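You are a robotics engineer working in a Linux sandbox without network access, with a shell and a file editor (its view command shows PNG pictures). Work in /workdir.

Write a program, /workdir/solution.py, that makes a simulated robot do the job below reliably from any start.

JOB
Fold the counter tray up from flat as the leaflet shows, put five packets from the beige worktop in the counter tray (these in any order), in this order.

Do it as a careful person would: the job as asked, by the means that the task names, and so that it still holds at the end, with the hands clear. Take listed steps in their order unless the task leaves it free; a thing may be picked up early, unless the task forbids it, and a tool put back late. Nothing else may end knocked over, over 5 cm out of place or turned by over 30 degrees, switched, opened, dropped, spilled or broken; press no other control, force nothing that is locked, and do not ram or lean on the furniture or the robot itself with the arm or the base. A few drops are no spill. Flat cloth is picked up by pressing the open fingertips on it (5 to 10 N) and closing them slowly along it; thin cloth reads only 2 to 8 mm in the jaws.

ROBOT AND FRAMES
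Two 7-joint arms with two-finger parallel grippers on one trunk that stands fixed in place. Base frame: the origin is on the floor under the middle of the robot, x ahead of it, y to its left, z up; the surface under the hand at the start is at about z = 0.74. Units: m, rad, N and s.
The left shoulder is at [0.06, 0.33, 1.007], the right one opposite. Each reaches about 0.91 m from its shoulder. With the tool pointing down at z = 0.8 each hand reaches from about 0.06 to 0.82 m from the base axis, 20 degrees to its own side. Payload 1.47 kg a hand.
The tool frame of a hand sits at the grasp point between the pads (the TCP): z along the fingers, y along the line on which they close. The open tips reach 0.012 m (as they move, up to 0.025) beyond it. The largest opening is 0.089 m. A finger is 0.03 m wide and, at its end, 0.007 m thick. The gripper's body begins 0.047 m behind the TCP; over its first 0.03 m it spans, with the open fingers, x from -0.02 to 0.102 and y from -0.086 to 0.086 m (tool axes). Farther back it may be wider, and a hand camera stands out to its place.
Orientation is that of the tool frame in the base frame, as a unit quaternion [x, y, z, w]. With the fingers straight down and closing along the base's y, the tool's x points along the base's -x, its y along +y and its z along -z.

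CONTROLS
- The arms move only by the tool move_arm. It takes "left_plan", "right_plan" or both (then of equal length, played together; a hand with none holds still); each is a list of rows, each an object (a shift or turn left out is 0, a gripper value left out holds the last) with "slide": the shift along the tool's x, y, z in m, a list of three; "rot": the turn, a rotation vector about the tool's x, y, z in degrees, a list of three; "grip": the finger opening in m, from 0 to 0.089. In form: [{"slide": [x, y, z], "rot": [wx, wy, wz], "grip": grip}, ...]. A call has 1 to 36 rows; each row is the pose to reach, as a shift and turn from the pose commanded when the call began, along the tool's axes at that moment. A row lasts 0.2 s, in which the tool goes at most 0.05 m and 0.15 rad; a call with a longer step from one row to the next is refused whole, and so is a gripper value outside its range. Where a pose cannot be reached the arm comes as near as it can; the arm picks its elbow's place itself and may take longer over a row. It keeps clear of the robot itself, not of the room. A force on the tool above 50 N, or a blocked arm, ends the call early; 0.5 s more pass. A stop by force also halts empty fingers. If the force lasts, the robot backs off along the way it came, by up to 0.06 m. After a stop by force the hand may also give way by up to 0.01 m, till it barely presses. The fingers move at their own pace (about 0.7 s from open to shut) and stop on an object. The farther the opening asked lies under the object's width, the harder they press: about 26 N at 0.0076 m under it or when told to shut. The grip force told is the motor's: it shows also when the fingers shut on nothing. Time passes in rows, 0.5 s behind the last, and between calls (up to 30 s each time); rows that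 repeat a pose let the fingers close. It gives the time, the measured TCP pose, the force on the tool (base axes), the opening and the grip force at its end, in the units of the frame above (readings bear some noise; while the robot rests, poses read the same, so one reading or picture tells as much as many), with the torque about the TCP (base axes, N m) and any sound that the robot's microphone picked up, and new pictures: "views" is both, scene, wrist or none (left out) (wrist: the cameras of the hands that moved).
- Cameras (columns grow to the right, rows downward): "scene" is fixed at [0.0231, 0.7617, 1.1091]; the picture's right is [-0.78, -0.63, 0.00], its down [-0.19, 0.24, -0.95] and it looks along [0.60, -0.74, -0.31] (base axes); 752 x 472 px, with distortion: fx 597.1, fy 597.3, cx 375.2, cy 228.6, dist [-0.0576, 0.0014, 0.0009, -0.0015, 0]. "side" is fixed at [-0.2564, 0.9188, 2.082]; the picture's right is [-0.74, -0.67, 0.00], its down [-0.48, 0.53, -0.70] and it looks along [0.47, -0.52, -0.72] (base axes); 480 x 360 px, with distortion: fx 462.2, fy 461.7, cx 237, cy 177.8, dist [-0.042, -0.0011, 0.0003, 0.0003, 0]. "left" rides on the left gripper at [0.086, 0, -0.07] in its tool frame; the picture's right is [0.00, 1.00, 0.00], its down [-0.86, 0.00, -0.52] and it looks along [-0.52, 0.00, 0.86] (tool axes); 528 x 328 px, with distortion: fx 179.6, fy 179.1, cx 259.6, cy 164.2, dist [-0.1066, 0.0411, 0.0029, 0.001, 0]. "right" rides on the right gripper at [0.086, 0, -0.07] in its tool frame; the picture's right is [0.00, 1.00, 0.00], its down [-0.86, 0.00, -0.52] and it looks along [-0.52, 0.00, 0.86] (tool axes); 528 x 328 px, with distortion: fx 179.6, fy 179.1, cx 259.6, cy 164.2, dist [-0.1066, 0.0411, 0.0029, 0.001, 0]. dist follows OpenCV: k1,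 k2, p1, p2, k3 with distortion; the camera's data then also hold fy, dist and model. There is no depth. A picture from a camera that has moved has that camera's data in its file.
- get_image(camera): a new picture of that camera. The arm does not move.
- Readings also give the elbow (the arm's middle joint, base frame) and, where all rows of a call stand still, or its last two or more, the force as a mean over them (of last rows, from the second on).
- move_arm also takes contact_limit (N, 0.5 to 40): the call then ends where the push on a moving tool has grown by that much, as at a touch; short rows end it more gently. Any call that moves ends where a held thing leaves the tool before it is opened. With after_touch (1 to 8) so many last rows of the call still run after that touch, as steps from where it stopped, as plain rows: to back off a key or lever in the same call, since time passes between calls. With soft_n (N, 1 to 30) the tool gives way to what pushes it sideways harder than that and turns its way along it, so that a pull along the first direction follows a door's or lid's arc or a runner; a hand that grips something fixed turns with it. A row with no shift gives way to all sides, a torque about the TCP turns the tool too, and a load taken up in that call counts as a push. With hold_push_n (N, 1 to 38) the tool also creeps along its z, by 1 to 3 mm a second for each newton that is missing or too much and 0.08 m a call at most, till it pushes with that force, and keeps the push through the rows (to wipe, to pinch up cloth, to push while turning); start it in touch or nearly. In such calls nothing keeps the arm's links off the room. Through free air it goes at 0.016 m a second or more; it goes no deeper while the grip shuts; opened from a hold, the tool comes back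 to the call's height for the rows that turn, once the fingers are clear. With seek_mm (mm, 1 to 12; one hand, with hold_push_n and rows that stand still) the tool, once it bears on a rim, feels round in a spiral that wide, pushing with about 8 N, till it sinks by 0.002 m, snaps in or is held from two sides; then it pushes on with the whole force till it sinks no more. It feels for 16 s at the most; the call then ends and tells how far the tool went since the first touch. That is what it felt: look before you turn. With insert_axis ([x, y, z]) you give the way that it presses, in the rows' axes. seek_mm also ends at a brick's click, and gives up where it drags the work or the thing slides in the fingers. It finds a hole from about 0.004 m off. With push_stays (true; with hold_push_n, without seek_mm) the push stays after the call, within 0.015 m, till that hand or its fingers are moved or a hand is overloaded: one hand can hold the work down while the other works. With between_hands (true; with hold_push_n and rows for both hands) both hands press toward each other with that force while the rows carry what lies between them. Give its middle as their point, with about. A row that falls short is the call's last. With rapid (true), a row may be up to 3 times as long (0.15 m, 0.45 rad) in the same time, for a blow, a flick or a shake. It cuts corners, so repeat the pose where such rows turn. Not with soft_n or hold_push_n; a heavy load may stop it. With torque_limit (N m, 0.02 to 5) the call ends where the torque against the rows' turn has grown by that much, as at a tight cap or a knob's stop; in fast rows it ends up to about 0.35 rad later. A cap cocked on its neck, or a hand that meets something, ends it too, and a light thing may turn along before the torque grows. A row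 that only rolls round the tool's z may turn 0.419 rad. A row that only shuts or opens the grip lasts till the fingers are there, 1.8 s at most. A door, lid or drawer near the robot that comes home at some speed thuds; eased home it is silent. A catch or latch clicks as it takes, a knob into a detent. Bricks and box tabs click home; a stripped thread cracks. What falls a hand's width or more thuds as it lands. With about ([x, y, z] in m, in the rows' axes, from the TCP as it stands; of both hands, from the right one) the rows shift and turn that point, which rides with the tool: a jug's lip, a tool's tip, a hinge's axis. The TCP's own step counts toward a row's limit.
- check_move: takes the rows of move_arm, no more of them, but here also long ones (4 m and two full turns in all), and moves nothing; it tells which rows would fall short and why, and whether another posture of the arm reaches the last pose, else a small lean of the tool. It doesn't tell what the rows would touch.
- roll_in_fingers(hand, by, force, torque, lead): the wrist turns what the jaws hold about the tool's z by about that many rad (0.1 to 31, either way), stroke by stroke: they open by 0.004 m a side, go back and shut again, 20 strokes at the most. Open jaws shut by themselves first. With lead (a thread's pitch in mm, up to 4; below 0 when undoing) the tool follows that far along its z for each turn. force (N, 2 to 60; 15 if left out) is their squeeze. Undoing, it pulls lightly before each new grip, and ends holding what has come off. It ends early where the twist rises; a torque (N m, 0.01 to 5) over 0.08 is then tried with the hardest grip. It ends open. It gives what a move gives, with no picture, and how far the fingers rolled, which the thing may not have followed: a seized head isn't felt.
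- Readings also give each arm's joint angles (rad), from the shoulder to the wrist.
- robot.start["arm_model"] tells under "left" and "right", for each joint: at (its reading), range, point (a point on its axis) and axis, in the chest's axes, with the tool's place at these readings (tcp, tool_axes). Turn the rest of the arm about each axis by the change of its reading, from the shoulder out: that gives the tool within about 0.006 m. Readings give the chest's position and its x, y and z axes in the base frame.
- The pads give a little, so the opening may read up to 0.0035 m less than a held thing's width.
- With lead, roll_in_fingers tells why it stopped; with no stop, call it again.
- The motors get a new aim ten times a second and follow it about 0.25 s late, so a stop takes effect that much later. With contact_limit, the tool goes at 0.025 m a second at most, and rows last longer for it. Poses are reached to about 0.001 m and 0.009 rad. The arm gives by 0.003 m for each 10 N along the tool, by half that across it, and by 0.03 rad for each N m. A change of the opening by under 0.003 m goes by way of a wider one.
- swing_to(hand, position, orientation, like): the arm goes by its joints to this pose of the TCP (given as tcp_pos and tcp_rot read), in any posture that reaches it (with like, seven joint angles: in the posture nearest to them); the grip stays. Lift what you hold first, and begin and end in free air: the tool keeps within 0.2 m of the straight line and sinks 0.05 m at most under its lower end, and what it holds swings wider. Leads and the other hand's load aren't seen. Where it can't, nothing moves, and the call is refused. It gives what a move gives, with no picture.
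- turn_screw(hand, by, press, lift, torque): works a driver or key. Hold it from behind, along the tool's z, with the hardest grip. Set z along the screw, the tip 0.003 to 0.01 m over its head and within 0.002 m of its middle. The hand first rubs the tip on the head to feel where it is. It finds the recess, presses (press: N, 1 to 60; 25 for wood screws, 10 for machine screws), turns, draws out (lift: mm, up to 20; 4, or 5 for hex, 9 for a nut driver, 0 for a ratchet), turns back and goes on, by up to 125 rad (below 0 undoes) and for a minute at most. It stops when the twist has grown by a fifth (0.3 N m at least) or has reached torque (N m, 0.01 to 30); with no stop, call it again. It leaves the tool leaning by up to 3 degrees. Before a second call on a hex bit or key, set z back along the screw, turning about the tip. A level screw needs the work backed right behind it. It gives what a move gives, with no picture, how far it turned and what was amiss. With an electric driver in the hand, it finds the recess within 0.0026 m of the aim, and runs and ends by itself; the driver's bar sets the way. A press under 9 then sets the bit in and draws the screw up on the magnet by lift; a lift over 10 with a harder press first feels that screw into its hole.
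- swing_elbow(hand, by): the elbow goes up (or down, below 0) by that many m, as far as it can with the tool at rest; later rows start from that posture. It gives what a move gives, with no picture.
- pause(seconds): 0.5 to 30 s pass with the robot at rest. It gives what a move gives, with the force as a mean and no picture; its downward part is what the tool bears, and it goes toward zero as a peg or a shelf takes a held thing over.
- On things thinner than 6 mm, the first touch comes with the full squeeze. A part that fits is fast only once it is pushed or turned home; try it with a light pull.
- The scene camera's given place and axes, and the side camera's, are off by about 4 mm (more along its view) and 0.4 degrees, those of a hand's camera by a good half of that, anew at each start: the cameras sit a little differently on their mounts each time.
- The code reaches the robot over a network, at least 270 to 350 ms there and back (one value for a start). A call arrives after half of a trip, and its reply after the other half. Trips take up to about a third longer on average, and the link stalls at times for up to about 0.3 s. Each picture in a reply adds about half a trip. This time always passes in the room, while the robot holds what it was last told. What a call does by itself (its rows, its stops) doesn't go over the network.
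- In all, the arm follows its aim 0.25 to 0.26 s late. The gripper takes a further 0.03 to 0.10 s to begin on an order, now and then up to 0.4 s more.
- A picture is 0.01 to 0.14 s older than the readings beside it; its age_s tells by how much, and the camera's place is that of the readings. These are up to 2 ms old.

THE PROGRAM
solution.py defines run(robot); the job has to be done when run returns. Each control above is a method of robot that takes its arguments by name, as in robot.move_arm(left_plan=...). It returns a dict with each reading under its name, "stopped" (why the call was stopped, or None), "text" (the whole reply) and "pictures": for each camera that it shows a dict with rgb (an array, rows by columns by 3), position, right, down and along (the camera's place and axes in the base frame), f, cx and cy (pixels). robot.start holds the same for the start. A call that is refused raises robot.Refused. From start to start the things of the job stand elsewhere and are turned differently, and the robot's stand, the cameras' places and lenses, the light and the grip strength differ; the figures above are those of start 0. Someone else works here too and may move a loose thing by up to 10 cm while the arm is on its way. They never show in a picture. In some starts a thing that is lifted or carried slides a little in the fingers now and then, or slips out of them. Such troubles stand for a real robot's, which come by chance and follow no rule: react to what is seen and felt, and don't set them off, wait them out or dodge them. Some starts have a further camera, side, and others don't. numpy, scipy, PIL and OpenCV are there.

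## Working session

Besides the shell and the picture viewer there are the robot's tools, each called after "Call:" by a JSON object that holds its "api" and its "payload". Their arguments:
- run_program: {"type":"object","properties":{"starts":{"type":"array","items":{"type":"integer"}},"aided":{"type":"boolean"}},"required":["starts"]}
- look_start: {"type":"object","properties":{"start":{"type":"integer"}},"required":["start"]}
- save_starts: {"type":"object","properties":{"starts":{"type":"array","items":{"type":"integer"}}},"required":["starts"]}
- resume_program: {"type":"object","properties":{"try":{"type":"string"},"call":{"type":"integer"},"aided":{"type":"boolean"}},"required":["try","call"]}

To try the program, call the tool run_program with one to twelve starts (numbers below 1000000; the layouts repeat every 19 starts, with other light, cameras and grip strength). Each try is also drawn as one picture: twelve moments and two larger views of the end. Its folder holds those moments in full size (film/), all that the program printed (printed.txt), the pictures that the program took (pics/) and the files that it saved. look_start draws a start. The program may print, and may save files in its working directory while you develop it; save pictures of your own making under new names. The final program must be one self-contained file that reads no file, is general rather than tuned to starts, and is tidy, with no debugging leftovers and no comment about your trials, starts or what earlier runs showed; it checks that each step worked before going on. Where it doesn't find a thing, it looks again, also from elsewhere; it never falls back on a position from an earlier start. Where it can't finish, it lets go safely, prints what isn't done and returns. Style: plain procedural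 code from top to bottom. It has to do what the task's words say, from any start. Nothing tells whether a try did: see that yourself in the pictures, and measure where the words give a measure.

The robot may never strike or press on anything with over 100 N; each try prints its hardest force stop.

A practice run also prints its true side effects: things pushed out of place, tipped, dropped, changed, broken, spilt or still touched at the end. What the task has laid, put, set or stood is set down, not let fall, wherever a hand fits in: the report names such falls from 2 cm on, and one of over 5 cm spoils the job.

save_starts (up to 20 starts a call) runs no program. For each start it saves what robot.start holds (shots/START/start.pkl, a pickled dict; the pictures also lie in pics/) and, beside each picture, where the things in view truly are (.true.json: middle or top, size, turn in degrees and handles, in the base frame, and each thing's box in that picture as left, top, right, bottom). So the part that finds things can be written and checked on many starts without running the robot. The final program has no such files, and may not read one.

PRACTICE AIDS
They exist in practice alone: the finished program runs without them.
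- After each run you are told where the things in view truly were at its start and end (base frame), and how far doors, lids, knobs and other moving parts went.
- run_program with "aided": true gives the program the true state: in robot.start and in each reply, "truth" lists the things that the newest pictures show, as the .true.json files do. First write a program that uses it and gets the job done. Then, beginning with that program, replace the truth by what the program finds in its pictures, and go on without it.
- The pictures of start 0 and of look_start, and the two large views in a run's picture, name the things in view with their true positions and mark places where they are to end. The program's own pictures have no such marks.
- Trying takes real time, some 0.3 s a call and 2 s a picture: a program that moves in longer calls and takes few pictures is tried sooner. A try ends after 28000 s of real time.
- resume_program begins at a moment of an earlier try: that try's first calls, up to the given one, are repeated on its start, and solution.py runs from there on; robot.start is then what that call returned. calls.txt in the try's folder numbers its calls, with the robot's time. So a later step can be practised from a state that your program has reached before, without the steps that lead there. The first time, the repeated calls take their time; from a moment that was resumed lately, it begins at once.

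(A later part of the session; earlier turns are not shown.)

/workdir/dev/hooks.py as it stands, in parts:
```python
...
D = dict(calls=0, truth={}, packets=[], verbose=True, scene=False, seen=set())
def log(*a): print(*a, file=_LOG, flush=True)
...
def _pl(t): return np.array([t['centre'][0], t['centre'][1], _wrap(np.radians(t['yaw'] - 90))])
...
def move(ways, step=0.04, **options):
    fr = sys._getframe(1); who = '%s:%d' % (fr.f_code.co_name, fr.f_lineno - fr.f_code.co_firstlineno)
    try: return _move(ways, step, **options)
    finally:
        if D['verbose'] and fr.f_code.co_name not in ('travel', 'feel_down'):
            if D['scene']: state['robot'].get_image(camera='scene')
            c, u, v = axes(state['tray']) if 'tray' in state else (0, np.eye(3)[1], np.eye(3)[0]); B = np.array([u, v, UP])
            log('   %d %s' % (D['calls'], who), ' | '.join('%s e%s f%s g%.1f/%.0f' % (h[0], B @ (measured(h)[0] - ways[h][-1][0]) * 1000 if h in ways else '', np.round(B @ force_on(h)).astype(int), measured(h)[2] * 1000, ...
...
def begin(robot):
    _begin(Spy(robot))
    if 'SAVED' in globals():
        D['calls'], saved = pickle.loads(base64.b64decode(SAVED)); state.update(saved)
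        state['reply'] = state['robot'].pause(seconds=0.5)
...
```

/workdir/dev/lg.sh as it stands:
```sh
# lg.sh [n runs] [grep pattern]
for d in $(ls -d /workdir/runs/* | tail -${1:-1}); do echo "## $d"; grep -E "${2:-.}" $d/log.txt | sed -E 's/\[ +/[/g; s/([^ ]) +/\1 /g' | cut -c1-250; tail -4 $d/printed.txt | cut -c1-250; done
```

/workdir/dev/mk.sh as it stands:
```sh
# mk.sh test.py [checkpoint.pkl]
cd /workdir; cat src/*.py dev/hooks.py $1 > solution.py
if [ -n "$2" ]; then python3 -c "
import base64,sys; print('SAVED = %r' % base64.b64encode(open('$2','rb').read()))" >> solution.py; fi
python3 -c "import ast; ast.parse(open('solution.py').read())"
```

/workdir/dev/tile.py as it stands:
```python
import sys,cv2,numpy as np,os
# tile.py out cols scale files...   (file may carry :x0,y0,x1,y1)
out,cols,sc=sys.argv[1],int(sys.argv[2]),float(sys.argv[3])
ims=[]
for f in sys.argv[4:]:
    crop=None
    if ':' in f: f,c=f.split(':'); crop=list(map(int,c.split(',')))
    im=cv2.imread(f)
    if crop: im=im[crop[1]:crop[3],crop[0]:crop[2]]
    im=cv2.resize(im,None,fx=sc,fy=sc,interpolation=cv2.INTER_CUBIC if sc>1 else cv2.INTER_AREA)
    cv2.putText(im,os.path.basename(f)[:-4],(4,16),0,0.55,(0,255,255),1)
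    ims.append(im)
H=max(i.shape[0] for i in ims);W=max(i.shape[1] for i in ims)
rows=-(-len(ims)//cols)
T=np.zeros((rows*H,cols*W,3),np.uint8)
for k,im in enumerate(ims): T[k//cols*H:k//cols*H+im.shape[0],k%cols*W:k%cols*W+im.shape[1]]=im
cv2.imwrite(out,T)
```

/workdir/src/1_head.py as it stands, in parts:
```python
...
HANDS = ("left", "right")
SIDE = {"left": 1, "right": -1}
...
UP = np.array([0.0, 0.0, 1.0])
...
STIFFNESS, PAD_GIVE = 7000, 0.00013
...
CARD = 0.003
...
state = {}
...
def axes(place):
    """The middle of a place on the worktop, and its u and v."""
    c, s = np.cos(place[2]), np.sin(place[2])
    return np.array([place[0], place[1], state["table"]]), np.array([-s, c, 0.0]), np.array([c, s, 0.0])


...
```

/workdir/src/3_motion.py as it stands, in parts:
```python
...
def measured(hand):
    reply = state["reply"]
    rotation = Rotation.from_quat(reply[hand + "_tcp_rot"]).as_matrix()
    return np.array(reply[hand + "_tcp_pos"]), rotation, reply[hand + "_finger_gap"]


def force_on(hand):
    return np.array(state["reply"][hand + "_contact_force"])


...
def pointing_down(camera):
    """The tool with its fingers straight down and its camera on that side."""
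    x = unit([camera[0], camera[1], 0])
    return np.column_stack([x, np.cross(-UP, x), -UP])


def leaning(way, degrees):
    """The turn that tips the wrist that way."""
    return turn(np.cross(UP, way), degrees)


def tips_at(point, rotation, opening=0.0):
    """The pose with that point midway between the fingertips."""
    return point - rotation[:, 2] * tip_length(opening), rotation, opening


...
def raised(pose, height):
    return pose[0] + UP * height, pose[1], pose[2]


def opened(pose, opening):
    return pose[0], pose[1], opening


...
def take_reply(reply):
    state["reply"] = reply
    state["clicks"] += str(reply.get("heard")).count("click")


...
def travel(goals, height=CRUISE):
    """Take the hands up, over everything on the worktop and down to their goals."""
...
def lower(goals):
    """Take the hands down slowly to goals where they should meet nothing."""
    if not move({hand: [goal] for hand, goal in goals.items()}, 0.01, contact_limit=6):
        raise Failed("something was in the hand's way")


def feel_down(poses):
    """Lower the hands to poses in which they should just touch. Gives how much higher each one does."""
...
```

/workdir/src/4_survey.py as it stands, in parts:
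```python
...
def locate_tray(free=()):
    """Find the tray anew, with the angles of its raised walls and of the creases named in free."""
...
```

```bash
cd /workdir; sh dev/lg.sh 2 | cut -c1-200
```

```text
## /workdir/runs/052_start0
survey [540 69 -15] err [-0.7 -0.3 -0.2] mounts [2. -1.2 0.6 1.5 1.9 -0.8] [1.9 1.5 -3.3 4.2 1.5 0.4] packets [1 1 1] [3 -1 0] [1 -2 -1] [2 -2 -1] [-7 1 -3]
== surveyed call 12 t=16
   15 pick:11 r e[-0.3 -0.5 -0.3] f[0 1 1] g66.8/0 
   16 lower:2 r e[-0.8 0.6 -0.6] f[1 0 0] g66.8/0 
   17 pick:13 r e[-0.8 0.1 -0.5] f[0 0 0] g37.0/23 
      STOP 19 stopped in row 16 (right hand): the force on the tool changed by as much as was asked; the commanded pose now lies on the row's li
   19 set_down:5 r e[-0.2 0.2 4.6] f[0 -1 1] g37.0/22 
   20 set_down:11 r e[0. 0. 0.] f[0 0 0] g47.1/0 
   21 set_down:12 r e[-0.1 -0.1 -0.7] f[1 0 0] g47.1/0 
   25 pick:11 l e[-0.3 -0.3 0.3] f[0 0 -1] g65.7/0 
   26 lower:2 l e[-0. 0. -0.1] f[1 1 0] g65.7/0 
   27 pick:13 l e[-0.2 -0. 0.2] f[0 0 0] g38.1/25 
      STOP 29 stopped in row 16 (left hand): the force on the tool changed by as much as was asked; the commanded pose now lies on the row's lin
   29 set_down:5 l e[-1.2 0. 4.8] f[0 0 1] g38.1/25 
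   30 set_down:11 l e[0.9 0.9 0.3] f[0 -1 0] g46.8/0 
   31 set_down:12 l e[-0.2 -0.6 0.8] f[0 1 -1] g46.8/0 
  located 35 [541 69 -15] err [0.2 0.1 -0.3] share 0.94 sd [0.2 0.3 0.1] || W 0 0 | L E 0 0 F 0 0 0 | R E 0 0 F 0 0 0
  confirmed err [0.4 1.3 -0.4] share 0.68 sd [0.2 0.3 0.1]
   39 lower:2 l e[0.7 0.5 0.5] f[0 1 -1] g0.0/21 | r e[-0.7 -0.9 0.8] f[1 0 1] g0.0/21 
  felt {'r': np.float64(-2.4), 'l': np.float64(-3.7)}
   46 slide_tray:12 l e[1. 0.6 5.5] f[0 -3 7] g0.0/20 | r e[-0.2 -0.4 4.2] f[-1 -2 6] g0.0/20 
   47 slide_tray:12 l e[2.9 2.9 5.5] f[4 1 9] g0.0/20 | r e[0.5 1. 4.4] f[2 2 7] g0.0/20 
      STOP 48 stopped in row 2 (left hand): the force on the tool passed its limit at 50 N (the readings are from after the stop); the commanded
   48 slide_tray:12 l e[16.1 9.5 5.7] f[0 0 2] g0.0/20 | r e[13.4 13. 4.6] f[0 0 0] g0.0/21 
FAILED stopped in row 2 (left hand): the force on the tool passed its limit at 50 N (the readings are from after the stop); the commanded pose is now the measured one [('make_room', 960), ('slide_tray
## /workdir/runs/052_start2
survey [560 -8 5] err [-0.2 0.4 -0.3] mounts [0.6 -1.7 1.4 -1.6 3.3 -1.4] [-0.3 0.9 -1.3 1.3 -5.9 0.7] packets [-3 -1 -1] [-3 -1 0] [2 -1 0] [-6 2 0] [1 -1 -1]
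== surveyed call 12 t=17
   15 pick:11 l e[1.9 -0.3 1.1] f[0 0 1] g66.6/0 
   16 lower:2 l e[-0.6 0. -0.3] f[0 0 0] g66.6/0 
   17 pick:13 l e[-0.6 -0.2 0. ] f[-1 -1 1] g36.7/24 
      STOP 19 stopped in row 16 (left hand): the force on the tool changed by as much as was asked; the commanded pose now lies on the row's lin
   19 set_down:5 l e[0.2 -0.8 4.9] f[0 0 0] g36.7/24 
   20 set_down:11 l e[0.1 0.1 0. ] f[0 -1 0] g46.7/0 
   21 set_down:12 l e[-1.9 0.7 0.7] f[-1 0 0] g46.7/0 
  located 25 [560 -8 5] err [0.2 -0.2 -0.3] share 0.93 sd [0.2 0.3 0.1] || W ? 0 | L E 0 0 F 0 0 0 | R E 0 0 F 0 0 0
  confirmed err [0.3 0.3 -0.4] share 0.66 sd [0.1 0.3 0.1]
   29 lower:2 l e[-0.4 0.3 -1. ] f[-1 0 0] g0.2/21 | r e[-0.6 -0.8 0.8] f[0 1 0] g0.0/23 
  felt {'l': np.float64(-0.9), 'r': np.float64(-2.1)}
   35 slide_tray:12 l e[-0.2 0.8 2.9] f[1 0 4] g0.2/22 | r e[-0.4 -0.4 3.9] f[0 -3 8] g0.0/22 
   36 slide_tray:12 l e[-1.3 1.8 3.4] f[-1 2 4] g0.2/21 | r e[-1.7 0.9 3.9] f[-1 0 4] g0.0/22 
   37 slide_tray:12 l e[-0.3 2.3 3.5] f[-1 2 6] g0.2/22 | r e[-2. 0.9 3.9] f[-2 1 7] g0.0/22 
  located 40 [528 6 8] err [-0.2 -0.3 -0.4] share 0.90 sd [0.2 0.3 0.1] || W ? 0 | L E 0 0 F 0 -0 -0 | R E 0 0 F 0 -0 -0
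  located 43 [528 6 8] err [-0.1 -0.3 -0.4] share 1.01 sd [0.2 0.3 0.1] || W ? 0 | L E 0 0 F 0 -0 -0 | R E 0 0 F 0 -0 -0
== room call 43 t=70
  confirmed err [0.3 -0.1 -0.3] share 0.95 sd [0.2 1.2 0.1]
   47 lower:2 l e[-0.7 0.1 -0.1] f[0 0 -1] g56.2/0 | r e[-0.7 -1.2 -1. ] f[1 0 0] g55.7/0 
  felt {'r': np.float64(2.2), 'l': np.float64(0.4)}
   51 pry:16 l e[4. 16.7 11.9] f[2 19 10] g59.3/11 | r e[-0.8 -9.7 -6.1] f[-2 -16 0] g58.4/8 
   52 pry:17 l e[6.5 14.2 7.5] f[3 19 3] g58.3/10 | r e[-2.2 -6.6 -2.1] f[-4 -17 5] g59.4/10 
   53 pry:18 l e[0.2 -2.2 -0.3] f[0 0 -1] g55.7/0 | r e[-1.2 -0.7 1. ] f[0 0 1] g55.8/0 
  located 56 [526 5 8] err [0.4 0.2 -0.4] share 0.94 sd [0.4 0.3 0.1] || W 12 16 | L E 0 0 F 0 -0 -0 | R E 0 0 F 0 -0 -0
== pried call 56 t=93
  confirmed err [0.2 1.3 -0.5] share 0.90 sd [0.7 0.3 0.2]
   59 lower:2 r e[-0. -0.9 -0.2] f[1 1 -1] g0.0/22 
   60 hold_tray:9 r e[1.8 2.2 8.1] f[5 1 13] g0.0/22 
   61 hold_tray:10 r e[2. 2.4 7.9] f[1 -8 26] g0.0/22 
  confirmed err [0.1 1.2 -0.4] share 0.91 sd [0.7 0.3 0.2]
   64 lower:2 l e[-0.1 -0.6 0.6] f[0 0 0] g55.7/0 | r e f[0 -8 27] g0.0/22 
   65 fold_wall:15 l e[-0.6 -0.4 -1.2] f[0 0 0] g55.7/0 | r e f[1 -6 27] g0.0/21 
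   67 fold_wall:17 l e[-2.9 11.6 13.1] f[-3 10 16] g57.8/6 | r e f[0 -7 27] g0.0/22 
   69 fold_wall:22 l e[0.4 0.4 -1.6] f[0 0 0] g55.5/0 | r e f[1 -6 27] g0.0/22 
  located 73 [525 5 8] err [0.1 -0.1 -0. ] share 0.94 sd [0.3 0.3 0.1] ear11=-22 ear1-1=-22 || W 90 16 | L E -21 0 F 0 -0 -0 | R E -21 0 F 0 -0 -0
  confirmed err [-0.2 -1.3 0.2] share 0.94 sd [0.5 0.4 0.2]
   76 lower:2 l e[1.4 -1.5 2.8] f[0 0 0] g0.0/21 
   77 hold_tray:9 l e[-4.6 10.6 15.5] f[-2 6 20] g0.0/22 
   78 hold_tray:10 l e[-4.7 10.5 15.4] f[1 4 26] g0.0/22 
  confirmed err [-0.4 -1.3 0.2] share 0.95 sd [0.6 0.3 0.2]
   81 lower:2 l e f[1 3 26] g0.0/22 | r e[-1.4 0.9 -1.3] f[-1 0 0] g56.0/0 
   82 fold_wall:15 l e f[2 3 26] g0.0/21 | r e[-0.9 2. -0.7] f[0 1 1] g56.0/0 
   84 fold_wall:17 l e f[1 6 26] g0.0/22 | r e[0.9 -1.5 3.6] f[2 -12 11] g58.9/7 
   85 fold_wall:20 l e f[2 7 27] g0.0/22 | r e[1.8 -1.5 4.2] f[3 -10 10] g58.3/6 
   86 fold_wall:20 l e f[1 7 26] g0.0/22 | r e[2.1 -1.5 4.5] f[3 -10 10] g58.3/6 
   87 fold_wall:20 l e f[0 7 26] g0.0/22 | r e[2.3 -1.1 4.5] f[2 -11 11] g58.3/6 
   88 fold_wall:20 l e f[1 6 26] g0.0/22 | r e[2.6 -1.1 4.6] f[3 -9 11] g58.0/6 
   89 fold_wall:20 l e f[1 6 26] g0.0/22 | r e[2.8 -0.7 4.7] f[3 -11 11] g58.6/6 
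   90 fold_wall:20 l e f[1 7 26] g0.0/23 | r e[3. -0.7 4.9] f[3 -9 11] g57.9/6 
   91 fold_wall:20 l e f[0 6 26] g0.0/22 | r e[3.3 -0.7 5.2] f[4 -9 11] g57.9/5 
   92 fold_wall:20 l e f[0 7 26] g0.0/22 | r e[3.8 -0.6 5.2] f[5 -10 12] g57.9/5 
   94 fold_wall:22 l e f[0 5 27] g0.0/22 | r e[0.1 1.1 -0.8] f[0 -1 0] g56.1/0 
  located 98 [517 6 10] err [0.3 -0.1 0.5] share 0.95 sd [0.3 0.3 0.1] ear-11=-13 ear-1-1=-14 || W 89 87 | L E -21 -13 F 0 -0 -0 | R E -21 -13 F 0 -0 -0
== walls call 98 t=240
  confirmed err [-0.1 0.7 0.4] share 0.96 sd [0.5 0.3 0.2]
   102 lower:2 r e[0.6 0.2 1.5] f[1 1 1] g0.0/21 
   103 hold_tray:9 r e[0.9 4.2 8.5] f[0 5 11] g0.0/22 
   104 hold_tray:10 r e[0.9 4.1 8.2] f[0 -3 24] g0.0/22 
  confirmed err [-0.5 0.8 0.4] share 0.94 sd [0.5 0.3 0.2]
   107 lower:2 l e[-0.1 0.8 0.7] f[1 0 1] g0.3/22 | r e f[0 -2 25] g0.0/22 
   108 fold_ears:18 l e[-0.4 -0.3 0.8] f[1 -1 0] g0.3/23 | r e f[0 -3 25] g0.0/22 
   110 fold_ears:20 l e[-0.2 0.4 0.8] f[1 0 0] g0.3/22 | r e f[0 -2 26] g0.0/23 
   112 lower:2 l e[-0.4 0.1 1.5] f[0 0 0] g0.3/23 | r e f[0 -2 25] g0.0/22 
   113 fold_ears:18 l e[-1.3 2.1 0.1] f[0 1 0] g0.3/23 | r e f[1 -3 25] g0.0/22 
   115 fold_ears:20 l e[-1.7 0.8 2. ] f[0 0 1] g0.3/23 | r e f[0 -2 24] g0.0/22 
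  located 119 [513 4 9] err [0.4 -0.7 0.3] share 0.96 sd [0.3 0.3 0.1] || W 86 83 | L E 88 87 F 0 -0 -0 | R E -21 -13 F 0 -0 -0
  confirmed err [0.2 -1.3 0.4] share 0.99 sd [0.6 0.3 0.2]
   122 lower:2 l e[0.8 -0.6 0.6] f[0 1 0] g0.0/23 
   123 hold_tray:9 l e[-5.1 5.6 10.7] f[-4 2 15] g0.0/22 
   124 hold_tray:10 l e[-5.1 5.6 10.6] f[-2 0 23] g0.0/22 
  confirmed err [0.1 -1.2 0.4] share 1.01 sd [0.6 0.3 0.2]
   127 lower:2 l e f[-1 1 24] g0.0/22 | r e[1. 2.7 2.6] f[0 0 -1] g0.1/23 
   128 fold_ears:18 l e f[-1 -2 26] g0.0/22 | r e[0.1 -2.4 -1.5] f[0 0 0] g0.1/23 
   130 fold_ears:20 l e f[-1 -1 26] g0.0/22 | r e[-1. -1.9 -1.5] f[0 0 0] g0.1/23 
   132 lower:2 l e f[0 -1 25] g0.0/22 | r e[0.7 -1.3 -0.4] f[0 0 0] g0.1/24 
   133 fold_ears:18 l e f[-2 -1 25] g0.0/22 | r e[0. -0.8 -1.6] f[0 0 1] g0.1/22 
   135 fold_ears:20 l e f[-1 -1 26] g0.0/22 | r e[0.4 -3.3 -0. ] f[-1 0 0] g0.1/22 
  located 139 [509 9 9] err [-0.5 0.1 0.5] share 0.98 sd [0.3 0.3 0.1] || W 85 82 | L E 88 87 F 0 -0 -0 | R E 88 91 F 0 -0 -0
== ears call 139 t=349
  confirmed err [-1.1 0.2 0.4] share 0.88 sd [0.2 0.4 0.1]
   143 lower:2 l e[1. 1.6 0.4] f[1 -1 0] g55.9/0 | r e[-0.2 1.9 -0.2] f[0 -1 0] g56.0/0 
  felt {'r': np.float64(0.4), 'l': np.float64(-1.9)}
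   149 pry:16 l e[8.1 1. 0. ] f[15 0 6] g59.5/8 | r e[-11.1 1.9 0.7] f[-15 2 4] g58.8/8 
   150 pry:17 l e[7.2 0.6 1.1] f[12 -2 7] g58.4/8 | r e[-8.8 1.7 1.9] f[-11 -1 7] g58.5/7 
   151 pry:18 l e[1. 1.1 0.3] f[0 1 0] g56.0/0 | r e[0.3 1.7 0.6] f[0 0 0] g56.1/0 
  located 154 [508 10 10] err [-0.1 0.4 -0.2] share 0.92 sd [0.3 0.3 0.1] || W 85 82 | L E 88 87 F -0 1 12 | R E 88 91 F -0 2 11
== ends pried call 154 t=375
  confirmed err [-0.2 0.8 -0.3] share 0.93 sd [0.5 0.3 0.2]
   157 lower:2 r e[-0.7 0.9 -2.2] f[1 0 -1] g0.0/22 
   158 hold_tray:9 r e[-2.5 6.9 8. ] f[-2 3 14] g0.0/22 
   159 hold_tray:10 r e[-2.5 6.9 7.8] f[-2 -3 25] g0.0/22 
  confirmed err [0.1 0.8 -0.3] share 0.96 sd [0.5 0.3 0.2]
   162 lower:2 l e[0.1 1.2 1.5] f[0 0 1] g56.0/0 | r e f[-2 -2 25] g0.0/22 
   163 roll_end:17 l e[0.2 1.1 1.3] f[1 0 0] g56.0/0 | r e f[-2 -1 24] g0.0/22 
   165 roll_end:18 l e[-1.2 1.8 2.7] f[1 -1 3] g56.8/1 | r e f[-1 -1 23] g0.0/22 
   166 roll_end:19 l e[-0.8 1.5 1.8] f[0 1 2] g0.1/23 | r e f[-2 -2 25] g0.0/22 
   167 roll_end:20 l e[-2.1 1.5 1.4] f[-1 -1 3] g56.7/1 | r e f[-1 -2 24] g0.0/22 
   168 roll_end:21 l e[-0.9 0.6 -0.1] f[-3 1 -1] g43.2/8 | r e f[-2 -3 24] g0.0/22 
   169 roll_end:22 l e[-1.5 1. 1. ] f[-1 -1 0] g13.0/10 | r e f[-1 -2 25] g0.0/22 
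   170 roll_end:24 l e[0.4 1.4 0.8] f[2 -3 2] g9.3/28 | r e f[-2 -2 24] g0.0/22 
   171 roll_end:25 l e[1.2 2.7 -0.3] f[0 0 0] g30.4/0 | r e f[-1 -2 24] g0.0/22 
   172 roll_end:28 l e[-0.1 2.2 -0.3] f[0 0 -1] g0.0/21 | r e f[-1 -1 24] g0.0/22 
      heard click, click
   173 roll_end:30 l e[-0.4 1.7 2.5] f[1 0 4] g0.0/21 | r e f[-1 -1 25] g0.0/22 
   174 roll_end:30 l e[-1.4 1.8 6.2] f[2 -4 10] g0.0/21 | r e f[-1 -1 24] g0.0/22 
   175 roll_end:30 l e[-1.3 2. 9.4] f[3 -6 18] g0.0/20 | r e f[-1 -1 24] g0.0/22 
  located 180 [506 10 9] err [0.7 -0.3 -0.1] share 0.86 sd [0.6 0.3 0.1] || W 85 82 | L E 90 90 F 89 90 90 | R E 88 91 F 0 2 11
== left call 180 t=441
  confirmed err [0.3 -1. 0.1] share 0.94 sd [0.6 0.3 0.2]
   183 lower:2 l e[-1. 2.4 -0.1] f[1 0 0] g0.2/23 
   184 hold_tray:9 l e[-2.8 5.4 10. ] f[-2 5 14] g0.2/22 
   185 hold_tray:10 l e[-2.8 5.3 9.8] f[2 1 25] g0.2/22 
  confirmed err [0.1 -1. 0.1] share 0.94 sd [0.6 0.3 0.2]
   188 lower:2 l e f[1 0 25] g0.2/22 | r e[1. -0.3 0.5] f[0 0 0] g55.9/0 
   189 roll_end:17 l e f[1 1 25] g0.2/22 | r e[0.6 -0.7 -0.4] f[0 0 0] g55.9/0 
   191 roll_end:18 l e f[1 1 24] g0.2/22 | r e[0.8 -0.3 1.6] f[-1 0 3] g56.3/1 
   192 roll_end:19 l e f[1 0 25] g0.2/22 | r e[0.9 -0.4 1.4] f[1 0 3] g0.2/22 
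   193 roll_end:20 l e f[1 0 25] g0.2/22 | r e[0.6 -0.5 0.5] f[0 0 1] g55.7/0 
   194 roll_end:21 l e f[1 0 24] g0.2/22 | r e[0.7 -0.2 1. ] f[1 0 2] g40.1/2 
   195 roll_end:22 l e f[2 -1 27] g0.2/22 | r e[0.4 -0.3 -0.1] f[2 -1 0] g9.4/3 
   196 roll_end:24 l e f[1 1 25] g0.2/22 | r e[0.5 0.4 -0.3] f[1 0 -1] g9.4/27 
   197 roll_end:25 l e f[0 1 23] g0.2/22 | r e[0.8 1.2 1.1] f[0 0 1] g30.0/0 
   198 roll_end:28 l e f[0 2 24] g0.2/22 | r e[0.9 -0.2 -0.7] f[0 0 -1] g0.1/22 
   199 roll_end:30 l e f[1 1 23] g0.2/22 | r e[0.8 0.1 3.6] f[0 -3 9] g0.1/22 
   200 roll_end:30 l e f[1 1 24] g0.2/21 | r e[0.8 0.1 7.4] f[0 -7 18] g0.1/22 
   201 roll_end:30 l e f[1 1 24] g0.2/22 | r e[0.6 0.4 11.3] f[-1 -11 23] g0.1/22 
  located 206 [505 10 9] err [0.2 0.2 0.1] share 0.97 sd [0.6 0.3 0.2] || W 87 86 | L E 90 90 F 90 89 90 | R E 90 90 F 90 70 108
== right call 206 t=509
   211 pick:11 r e[3.2 1.5 -1.3] f[0 -1 1] g66.1/0 
   212 lower:2 r e[-1.9 -1. 0.1] f[-1 -1 -1] g66.1/0 
   213 pick:13 r e[-1.9 -1.1 0.2] f[0 -1 0] g38.1/27 
      STOP 214 stopped in row 17 (right hand): the held thing left the tool; the commanded pose is now the measured one
FAILED a packet slipped out of the fingers
   225 pick:11 l e[0.3 -0.7 0.9] f[0 0 1] g65.8/0 
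   226 lower:2 l e[-0.6 -1.5 0.3] f[0 0 0] g65.8/0 
   227 pick:13 l e[-0.4 -1.4 0.8] f[-1 0 1] g37.6/25 
  confirmed err [-2.4 0.2 0.5] share 0.88 sd [0.3 0.3 0.1]
      STOP 232 stopped in row 16 (left hand): the force on the tool changed by as much as was asked; the commanded pose now lies on the row's lin
   232 set_down:5 l e[-0.8 -0.5 5.8] f[-1 0 0] g37.1/26 
   233 set_down:11 l e[-1.3 0.5 -0.1] f[1 0 0] g47.2/0 
   234 set_down:12 l e[-0.8 0.6 0.7] f[0 0 0] g47.2/0 
   238 pick:11 l e[-2.7 0.4 -0.1] f[0 0 -1] g65.7/0 
   239 lower:2 l e[1.9 -1.3 -1.1] f[-1 1 0] g65.7/0 
   240 pick:13 l e[1.8 -1. -0.6] f[-1 0 -1] g37.3/26 
  confirmed err [-2.1 -0.2 0.5] share 0.90 sd [0.1 0.2 0.1]
      STOP 246 stopped in row 16 (left hand): the force on the tool changed by as much as was asked; the commanded pose now lies on the row's lin
   246 set_down:5 l e[0.3 -1.1 7.2] f[1 0 0] g37.3/26 
   247 set_down:11 l e[-0. 0.2 0.1] f[-1 0 0] g47.1/0 
   248 set_down:12 l e[1.8 0.1 0.9] f[-1 0 0] g47.1/0 
   253 pick:11 r e[2.3 -1.1 -0.7] f[0 1 -1] g66.0/0 
   254 lower:2 r e[2.4 -1.8 -0.9] f[1 0 0] g66.0/0 
   255 pick:13 r e[2.5 -1.8 -0.5] f[0 1 1] g37.9/27 
  confirmed err [-0.7 0.3 0.6] share 0.83 sd [0.4 0.3 0.2]
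      STOP 260 stopped in row 10 (right hand): the force on the tool changed by as much as was asked; the commanded pose now lies on the row's li
   260 set_down:5 r e[-1.2 1.8 37.5] f[-1 0 0] g37.9/27 
FAILED a packet met something on its way down
FAILED a packet met something on its way down [('stow', 977), ('set_down', 871)] W 87 89 | L E 90 90 F 90 89 90 | R E 90 90 F 90 70 108
```

```bash
cd /workdir; cat > dev/t5.py <<'E'
def run(robot):
    begin(robot); D['scene'] = True
    r = state['robot']
    for i in range(12):
        plans = {}
        for h in HANDS:
            R = measured(h)[1]
            plans[h + '_plan'] = [dict(slide=(R.T @ np.array([-0.004, -0.003, 0]) * k).tolist()) for k in ((1,) if i < 6 else (1, 2))]
        take_reply(r.move_arm(views='scene', **plans))
        log(i, D['truth']['counter tray']['centre'], [(np.round(measured(h)[0] * 1000, 1), force_on(h), np.array(state['reply'][h + '_torque']) * 10) for h in HANDS])
        if state['reply']['stopped']: log(state['reply']['text']); break
E
sh dev/mk.sh dev/t5.py runs/052_start0/cp_12.pkl
```

```text
(no output)
```

Call:
{"api": "resume_program", "payload": {"try": "052_start0", "call": 47, "aided": true}}

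```text
start 0: the program ran to its end; ended at 94 s after 13 calls; force stops 0; side effects: counter tray is still touched; picture: runs/053_start0/film.png
truly, at the start (base frame, m): counter tray middle [0.541, 0.069, 0.741], turned -105.0 degrees; packet middle [0.403, 0.381, 0.76], turned -115.0 degrees; counter tray inside top [0.545, 0.068, 0.743], turned -105.0 degrees; packet middle [0.628, 0.394, 0.76], turned -93.0 degrees; packet middle [0.685, -0.355, 0.76], turned -86.0 degrees; packet middle [0.532, -0.256, 0.76], turned -89.0 degrees; packet middle [0.524, 0.405, 0.76], turned -85.0 degrees; counter tray right wall top middle [0.486, -0.133, 0.741], turned to 0.0 degrees (shut 90.0, open 0.0); counter tray right inner wall middle [0.478, -0.162, 0.741], turned to 0.0 degrees (shut 90.0, open 0.0); counter tray right outer wall middle [0.494, -0.105, 0.741], turned to 0.0 degrees (shut 90.0, open 0.0); counter tray right front ear middle [0.394, -0.082, 0.741], turned to 0.0 degrees (shut 90.0, open 0.0); counter tray right back ear middle [0.591, -0.135, 0.741], turned to 0.0 degrees (shut 90.0, open 0.0); counter tray left front ear middle [0.491, 0.274, 0.741], turned to 0.0 degrees (shut 90.0, open 0.0); counter tray front wall middle [0.441, 0.096, 0.741], turned to 0.0 degrees (shut 90.0, open 0.0); counter tray back wall middle [0.641, 0.042, 0.741], turned to 0.0 degrees (shut 90.0, open 0.0); counter tray left outer wall middle [0.588, 0.243, 0.741], turned to 0.0 degrees (shut 90.0, open 0.0)
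truly, at the end (base frame, m): counter tray middle [0.473, 0.015, 0.741], turned -107.0 degrees; packet middle [0.563, -0.285, 0.76], turned -90.0 degrees; counter tray inside top [0.476, 0.014, 0.743], turned -107.0 degrees; packet middle [0.629, 0.422, 0.76], turned -93.0 degrees; packet middle [0.685, -0.355, 0.76], turned -86.0 degrees; packet middle [0.403, 0.381, 0.76], turned -115.0 degrees; packet middle [0.524, 0.405, 0.76], turned -85.0 degrees; counter tray right outer wall middle [0.419, -0.157, 0.742], turned to 0.2 degrees (shut 90.0, open 0.0); counter tray left outer wall middle [0.526, 0.187, 0.742], turned to 0.2 degrees (shut 90.0, open 0.0); counter tray right wall top middle [0.41, -0.186, 0.742], turned to -0.0 degrees (shut 90.0, open 0.0); counter tray right front ear middle [0.321, -0.131, 0.742], turned to 0.1 degrees (shut 90.0, open 0.0); counter tray left wall top middle [0.535, 0.215, 0.742], turned to -0.0 degrees (shut 90.0, open 0.0); counter tray right inner wall middle [0.402, -0.214, 0.742], turned to -0.0 degrees (shut 90.0, open 0.0); counter tray left front ear middle [0.43, 0.221, 0.742], turned to 0.1 degrees (shut 90.0, open 0.0); counter tray front wall middle [0.374, 0.045, 0.742], turned to 0.1 degrees (shut 90.0, open 0.0); counter tray right back ear middle [0.515, -0.191, 0.742], turned to 0.2 degrees (shut 90.0, open 0.0)
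truly, parts that move: counter tray right wall top turns from 90 (shut) to 0 (open) degrees: 0 at the start, 0 to 0 on the way, -0 at the end; counter tray right inner wall turns from 90 (shut) to 0 (open) degrees: 0 at the start, 0 to 0 on the way, -0 at the end; counter tray right outer wall turns from 90 (shut) to 0 (open) degrees: 0 at the start, 0 to 0.3 on the way, 0.2 at the end; counter tray right front ear turns from 90 (shut) to 0 (open) degrees: 0 at the start, 0 to 0.1 on the way, 0.1 at the end; counter tray right back ear turns from 90 (shut) to 0 (open) degrees: 0 at the start, 0 to 0.2 on the way, 0.2 at the end; counter tray left front ear turns from 90 (shut) to 0 (open) degrees: 0 at the start, 0 to 0.1 on the way, 0.1 at the end; counter tray front wall turns from 90 (shut) to 0 (open) degrees: 0 at the start, 0 to 0.1 on the way, 0.1 at the end; counter tray back wall turns from 90 (shut) to 0 (open) degrees: 0 at the start, 0 to 0 on the way, 0 at the end
```

```bash
cd /workdir; sh dev/lg.sh 1 | cut -c1-250; python3 dev/tile.py tmp/a.png 1 1.5 $(ls runs/052_start0/pics/*scene*.png | tail -1)
```

```text
## /workdir/runs/053_start0
0 [0.531, 0.06, 0.741] [(array([557.6, 159.1, 767.1]), array([0.9, 2. , 6.7]), array([0.6, -0.4, 0.1])), (array([494.3, -43.1, 767.3]), array([0.9, 0.5, 5.8]), array([-0.5, -0.4, 0.1]))]
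1 [0.527, 0.057, 0.741] [(array([553.4, 156.1, 767.3]), array([2.6, 2.2, 6.6]), array([0.3, -0.5, -0.2])), (array([489.7, -45.9, 767.3]), array([1.9, 0.7, 5.9]), array([-0.4, -0.3, 0.2]))]
2 [0.525, 0.055, 0.741] [(array([550.6, 153.3, 767.2]), array([1.1, 3.7, 9.1]), array([0.4, -0.5, -0.1])), (array([486.2, -48.8, 767.3]), array([1.9, 0.6, 6.7]), array([-1.1, 0.1, 0. ]))]
3 [0.522, 0.052, 0.741] [(array([546. , 149.8, 767.3]), array([1.2, 3.4, 10.2]), array([0.9, -0.6, 0.2])), (array([482.3, -52. , 767.2]), array([0.9, -0.5, 8.7]), array([-1.1, 0. , 0. ]))]
4 [0.518, 0.05, 0.741] [(array([541.4, 146.8, 767.2]), array([0.6, 2.1, 10.2]), array([0.8, 0. , -0.3])), (array([477.7, -55. , 767.4]), array([1.2, 0.2, 7.6]), array([-0.4, 0.4, 0.7]))]
5 [0.515, 0.047, 0.741] [(array([538.3, 143.7, 767.4]), array([3.4, 2.6, 7.3]), array([0.7, -0.6, 0.2])), (array([474.8, -57.7, 767.2]), array([2.6, 0.2, 7.4]), array([-0.4, -0.1, 0.3]))]
6 [0.508, 0.041, 0.741] [(array([529.6, 137.5, 767.1]), array([2.4, 2. , 7.5]), array([0.2, -0.6, 0. ])), (array([466.4, -63.4, 767.1]), array([1. , 0.5, 8.8]), array([0. , -0.1, 0.3]))]
7 [0.501, 0.036, 0.741] [(array([521.9, 131.5, 767.3]), array([3.8, 2.3, 7.2]), array([0.3, -0.7, 0.2])), (array([458.5, -69.5, 767.2]), array([1.9, 2.3, 7.7]), array([-0.5, -0.2, 0. ]))]
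8 [0.494, 0.031, 0.741] [(array([513.5, 125.2, 767.2]), array([2. , 2.8, 9. ]), array([0.2, -0.6, 0. ])), (array([450.2, -75.2, 767.3]), array([1.3, 0.6, 9.1]), array([-1.1, -0.1, 0.1]))]
9 [0.486, 0.025, 0.741] [(array([504.9, 118.9, 767.1]), array([1.2, 2.4, 9.5]), array([0.7, -0.3, 0.3])), (array([440.8, -81.1, 767.3]), array([2.6, 0.3, 6.7]), array([-0.6, -0.1, -0.2]))]
10 [0.48, 0.019, 0.741] [(array([498. , 112.8, 767.1]), array([2.6, 2.5, 8.2]), array([0.8, -0.6, 0.1])), (array([433.8, -86.9, 767.1]), array([1.7, 1.6, 6.1]), array([-0.5, -0.3, 0.4]))]
11 [0.473, 0.015, 0.741] [(array([489.6, 107.9, 767.3]), array([2. , 2.9, 9.4]), array([0.5, -0.2, -0.2])), (array([426.2, -92.9, 767.2]), array([2.8, -0.1, 7.1]), array([-0.6, 0. , 0.7]))]
```

View /workdir/tmp/a.png

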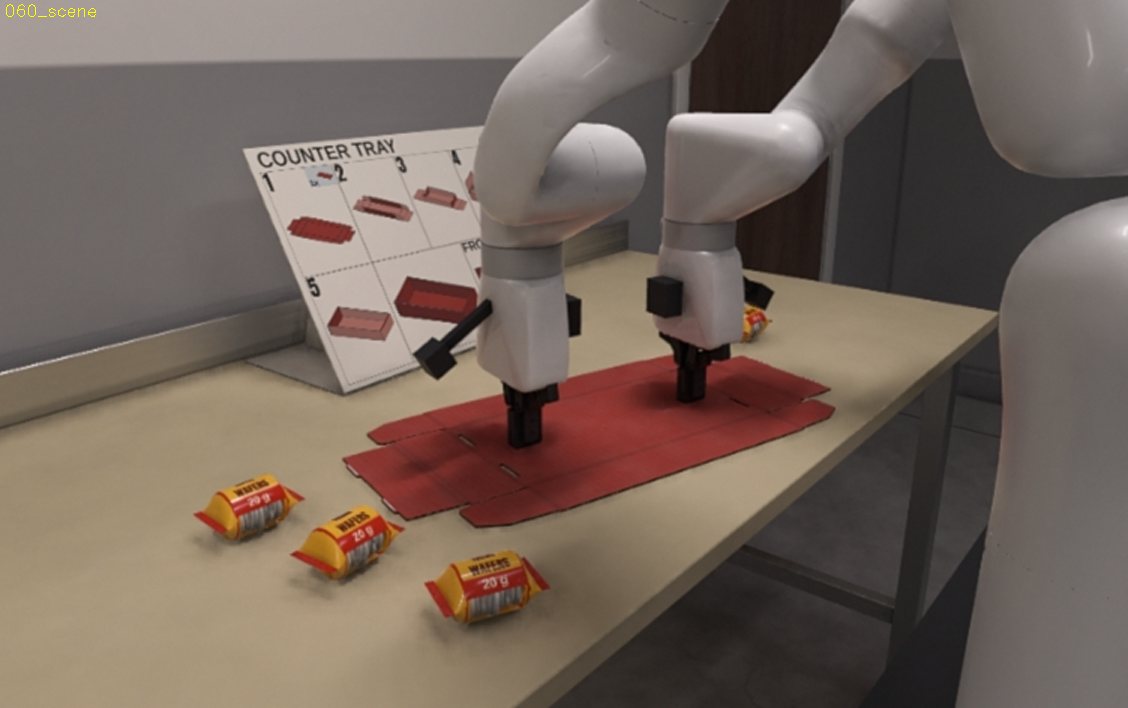

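```bash
cd /workdir; cat > dev/t5.py <<'E'
def run(robot):
    begin(robot); D['verbose'] = False
    def poses(place, height):
        c, u, _ = axes(place)
        return {hand: tips_at(c + u * side * 0.105 + UP * (CARD + height), pointing_down(u * side)) for hand, side in SIDE.items()}
    state['aim'] = {h: opened(measured(h), 0) for h in HANDS}
    locate_tray(); home = state['tray'].copy()
    for step, press, opts in ((0.006, 8, {}), (0.003, 8, {}), (0.006, 4, {}), (0.003, 4, {}), (0.003, 6, dict(contact_limit=15))):
        for d in (-1, 1, -1, 1):
            goal = home + (d < 0) * np.array([-0.05, -0.04, -0.06]); start = state['tray']
            travel(poses(start, 0.05), 0.05); lower(poses(start, 0.003))
            heights = {hand: height - press / 4000 for hand, height in feel_down(poses(start, 0)).items()}
            res = []
            for place in np.linspace(start, goal, 4):
                try:
                    ok = move({hand: [poses(place, heights[hand])[hand]] for hand in HANDS}, step, **opts)
                except Failed as e:
                    res.append('STOP'); break
                res.append('%s%.0f/%.0f' % ('' if ok else 'T', *[force_on(h)[2] for h in HANDS]))
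                for hand in HANDS: heights[hand] += (force_on(hand)[2] - press) / STIFFNESS
            move({hand: [raised(state['aim'][hand], 0.02)] for hand in HANDS})
            state['robot'].get_image(camera='scene'); state['tray'] = _pl(D['truth']['counter tray'])
            log('RES', step, press, opts, d, res, (goal - start) * 1000, (goal - state['tray']) * 1000)
E
sh dev/mk.sh dev/t5.py runs/052_start0/cp_12.pkl
```

```text
(no output)
```

Call:
{"api": "resume_program", "payload": {"try": "052_start0", "call": 35, "aided": true}}

```text
start 0: the program ran to its end; ended at 394 s after 259 calls; force stops 3, the hardest at 50 N; side effects: none; picture: runs/054_start0/film.png
truly, at the start (base frame, m): counter tray middle [0.541, 0.069, 0.741], turned -105.0 degrees; packet middle [0.403, 0.381, 0.76], turned -115.0 degrees; counter tray inside top [0.545, 0.068, 0.743], turned -105.0 degrees; packet middle [0.628, 0.394, 0.76], turned -93.0 degrees; packet middle [0.685, -0.355, 0.76], turned -86.0 degrees; packet middle [0.532, -0.256, 0.76], turned -89.0 degrees; packet middle [0.524, 0.405, 0.76], turned -85.0 degrees; counter tray right wall top middle [0.486, -0.133, 0.741], turned to 0.0 degrees (shut 90.0, open 0.0); counter tray right inner wall middle [0.478, -0.162, 0.741], turned to 0.0 degrees (shut 90.0, open 0.0); counter tray right outer wall middle [0.494, -0.105, 0.741], turned to 0.0 degrees (shut 90.0, open 0.0); counter tray right front ear middle [0.394, -0.082, 0.741], turned to 0.0 degrees (shut 90.0, open 0.0); counter tray right back ear middle [0.591, -0.135, 0.741], turned to 0.0 degrees (shut 90.0, open 0.0); counter tray left front ear middle [0.491, 0.274, 0.741], turned to 0.0 degrees (shut 90.0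, open 0.0); counter tray front wall middle [0.441, 0.096, 0.741], turned to 0.0 degrees (shut 90.0, open 0.0); counter tray back wall middle [0.641, 0.042, 0.741], turned to 0.0 degrees (shut 90.0, open 0.0); counter tray left outer wall middle [0.588, 0.243, 0.741], turned to 0.0 degrees (shut 90.0, open 0.0)
truly, at the end (base frame, m): counter tray middle [0.54, 0.063, 0.741], turned -107.0 degrees; packet middle [0.563, -0.285, 0.76], turned -90.0 degrees; counter tray inside top [0.544, 0.062, 0.743], turned -107.0 degrees; packet middle [0.629, 0.422, 0.76], turned -93.0 degrees; packet middle [0.685, -0.355, 0.76], turned -86.0 degrees; packet middle [0.403, 0.381, 0.76], turned -115.0 degrees; packet middle [0.524, 0.405, 0.76], turned -85.0 degrees; counter tray left outer wall middle [0.594, 0.235, 0.742], turned to 0.1 degrees (shut 90.0, open 0.0); counter tray right outer wall middle [0.486, -0.109, 0.742], turned to 0.2 degrees (shut 90.0, open 0.0); counter tray left wall top middle [0.603, 0.263, 0.742], turned to -0.0 degrees (shut 90.0, open 0.0); counter tray right wall top middle [0.477, -0.137, 0.742], turned to -0.0 degrees (shut 90.0, open 0.0); counter tray left front ear middle [0.498, 0.269, 0.742], turned to 0.2 degrees (shut 90.0, open 0.0); counter tray right back ear middle [0.582, -0.143, 0.742], turned to 0.2 degrees (shut 90.0, open 0.0); counter tray left back ear middle [0.692, 0.208, 0.742], turned to 0.2 degrees (shut 90.0, open 0.0); counter tray left inner wall middle [0.612, 0.291, 0.742], turned to -0.0 degrees (shut 90.0, open 0.0); counter tray right front ear middle [0.388, -0.082, 0.742], turned to 0.3 degrees (shut 90.0, open 0.0)
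truly, parts that move: counter tray right wall top turns from 90 (shut) to 0 (open) degrees: 0 at the start, 0 to 0 on the way, -0 at the end; counter tray right inner wall turns from 90 (shut) to 0 (open) degrees: 0 at the start, 0 to 0 on the way, -0 at the end; counter tray right outer wall turns from 90 (shut) to 0 (open) degrees: 0 at the start, 0 to 0.4 on the way, 0.2 at the end; counter tray right front ear turns from 90 (shut) to 0 (open) degrees: 0 at the start, 0 to 0.3 on the way, 0.3 at the end; counter tray right back ear turns from 90 (shut) to 0 (open) degrees: 0 at the start, 0 to 0.2 on the way, 0.2 at the end; counter tray left front ear turns from 90 (shut) to 0 (open) degrees: 0 at the start, 0 to 0.3 on the way, 0.2 at the end; counter tray front wall turns from 90 (shut) to 0 (open) degrees: 0 at the start, 0 to 0.2 on the way, 0.1 at the end; counter tray back wall turns from 90 (shut) to 0 (open) degrees: 0 at the start, 0 to 0.1 on the way, 0.1 at the end
```

```bash
cd /workdir; sh dev/lg.sh 1 'RES|STOP' | cut -c1-150
```

```text
## /workdir/runs/054_start0
RES 0.006 8 {} -1 ['4/9', '6/8', '7/7', '10/7'] [-50. -40. -60.] [-12.9 -8.1 -13.6]
RES 0.006 8 {} 1 ['9/6', '9/9', '9/7', '7/7'] [37.1 31.9 46.4] [3.1 3.9 11.5]
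RES 0.006 8 {} -1 ['6/6', '6/5', '12/6', '6/7'] [-46.9 -36.1 -48.5] [-4.9 -3.1 -13.6]
RES 0.006 8 {} 1 ['6/6', '7/7', '6/7', '9/10'] [45.1 36.9 46.4] [2.1 3.9 29. ]
RES 0.003 8 {} -1 ['6/7', '4/3', '8/9', '8/8'] [-47.9 -36.1 -31. ] [-8.9 -6.1 -13.6]
RES 0.003 8 {} 1 ['8/6', '9/7', '9/9', '3/4'] [41.1 33.9 46.4] [2.1 4.9 29. ]
RES 0.003 8 {} -1 ['8/8', '7/5', '8/9', '9/8'] [-47.9 -35.1 -31. ] [-7.9 -6.1 3.9]
      STOP 115 stopped in row 3 (right hand): the force on the tool passed its limit at 50 N (the readings are from after the stop); the commande
RES 0.003 8 {} 1 ['8/6', 'STOP'] [42.1 33.9 63.9] [40.1 32.9 63.9]
RES 0.006 4 {} -1 ['4/5', '5/3', '5/3', '4/5'] [-9.9 -7.1 3.9] [-3.9 -1.1 3.9]
RES 0.006 4 {} 1 ['6/4', '5/6', '4/5', '6/5'] [46.1 38.9 63.9] [3.1 2.9 29. ]
RES 0.006 4 {} -1 ['5/4', '4/4', '4/6', '6/5'] [-46.9 -37.1 -31. ] [-6.9 -4.1 -13.6]
RES 0.006 4 {} 1 ['7/4', '6/5', '4/7', '6/6'] [43.1 35.9 46.4] [3.1 3.9 11.5]
      STOP 179 stopped in row 2 (right hand): the force on the tool passed its limit at 50 N (the readings are from after the stop); the commande
RES 0.003 4 {} -1 ['4/3', '4/4', 'STOP'] [-46.9 -36.1 -48.5] [-36.9 -27.1 -31. ]
      STOP 190 stopped in row 3 (right hand): the force on the tool passed its limit at 50 N (the readings are from after the stop); the commande
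RES 0.003 4 {} 1 ['6/6', 'STOP'] [13.1 12.9 29. ] [10.1 9.9 29. ]
RES 0.003 4 {} -1 ['6/6', '5/5', '5/4', '6/7'] [-39.9 -30.1 -31. ] [-12.9 -8.1 -13.6]
RES 0.003 4 {} 1 ['6/4', '6/6', '4/6', '6/3'] [37.1 31.9 46.4] [4.1 5.9 29. ]
      STOP 229 stopped in row 7 (right hand): the force on the tool changed by as much as was asked; the commanded pose now lies on the row's lin
RES 0.003 6 {'contact_limit': 15} -1 ['6/7', '7/6', '6/6', 'T5/0'] [-45.9 -34.1 -31. ] [-15.9 -10.1 3.9]
      STOP 241 stopped in row 4 (right hand): the force on the tool changed by as much as was asked; the commanded pose now lies on the row's lin
      STOP 242 stopped in row 9 (right hand): the force on the tool changed by as much as was asked; the commanded pose now lies on the row's lin
      STOP 243 stopped in row 7 (right hand): the force on the tool changed by as much as was asked; the commanded pose now lies on the row's lin
RES 0.003 6 {'contact_limit': 15} 1 ['5/6', 'T6/1', 'T5/5', 'T4/2'] [34.1 29.9 63.9] [5.1 8.9 46.4]
      STOP 255 stopped in row 7 (right hand): the force on the tool changed by as much as was asked; the commanded pose now lies on the row's lin
RES 0.003 6 {'contact_limit': 15} -1 ['4/6', '5/7', 'T2/6', '6/9'] [-44.9 -31.1 -13.6] [-12.9 -9.1 3.9]
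      STOP 267 stopped in row 4 (left hand): the force on the tool changed by as much as was asked; the commanded pose now lies on the row's line
      STOP 269 stopped in row 6 (left hand): the force on the tool changed by as much as was asked; the commanded pose now lies on the row's line
RES 0.003 6 {'contact_limit': 15} 1 ['6/6', 'T4/1', '7/10', 'T4/5'] [37.1 30.9 63.9] [1.1 5.9 29. ]
```

```bash
cd /workdir; cat > dev/t5.py <<'E'
def run(robot):
    begin(robot); D['verbose'] = False
    state['aim'] = {h: opened(measured(h), 0) for h in HANDS}
    locate_tray(); home = state['tray'].copy(); step, press, opts = 0.004, 6, dict(contact_limit=12)
    for t1, t2, op in ((15, 0, 0), (12, 12, 0), (0, 12, 0), (0, 0, 0.04), (12, 0, 0.04)):
        def poses(place, height):
            c, u, v = axes(place)
            return {hand: tips_at(c + u * side * 0.105 + UP * (CARD + height + 0.015 * np.sin(np.radians(t1)) + 0.007 * np.sin(np.radians(t2))), leaning(u * side, t1) @ leaning(-v, t2) @ pointing_down(u * side), op) for hand, side in SIDE.items()}
        for d in (-1, 1, -1, 1):
            goal = home + (d < 0) * np.array([-0.05, -0.04, -0.06]); start = state['tray']
            travel(poses(start, 0.05), 0.05); lower(poses(start, 0.004))
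            felt = feel_down(poses(start, 0))
            heights = {hand: height - press / 4000 for hand, height in felt.items()}
            res = []
            for place in np.linspace(start, goal, 4):
                try:
                    ok = move({hand: [poses(place, heights[hand])[hand]] for hand in HANDS}, step, **opts)
                except Failed as e:
                    res.append('STOP'); break
                res.append('%s%.0f/%.0f' % ('' if ok else 'T', *[force_on(h)[2] for h in HANDS]))
                if ok:
                    for hand in HANDS: heights[hand] += (force_on(hand)[2] - press) / STIFFNESS
            move({hand: [raised(state['aim'][hand], 0.02)] for hand in HANDS})
            state['robot'].get_image(camera='scene'); state['tray'] = _pl(D['truth']['counter tray'])
            log('RES', t1, t2, op, np.array(list(felt.values())) * 1000, res, (goal - start) * 1000, (goal - state['tray']) * 1000)
E
sh dev/mk.sh dev/t5.py runs/052_start0/cp_12.pkl
```

```text
(no output)
```

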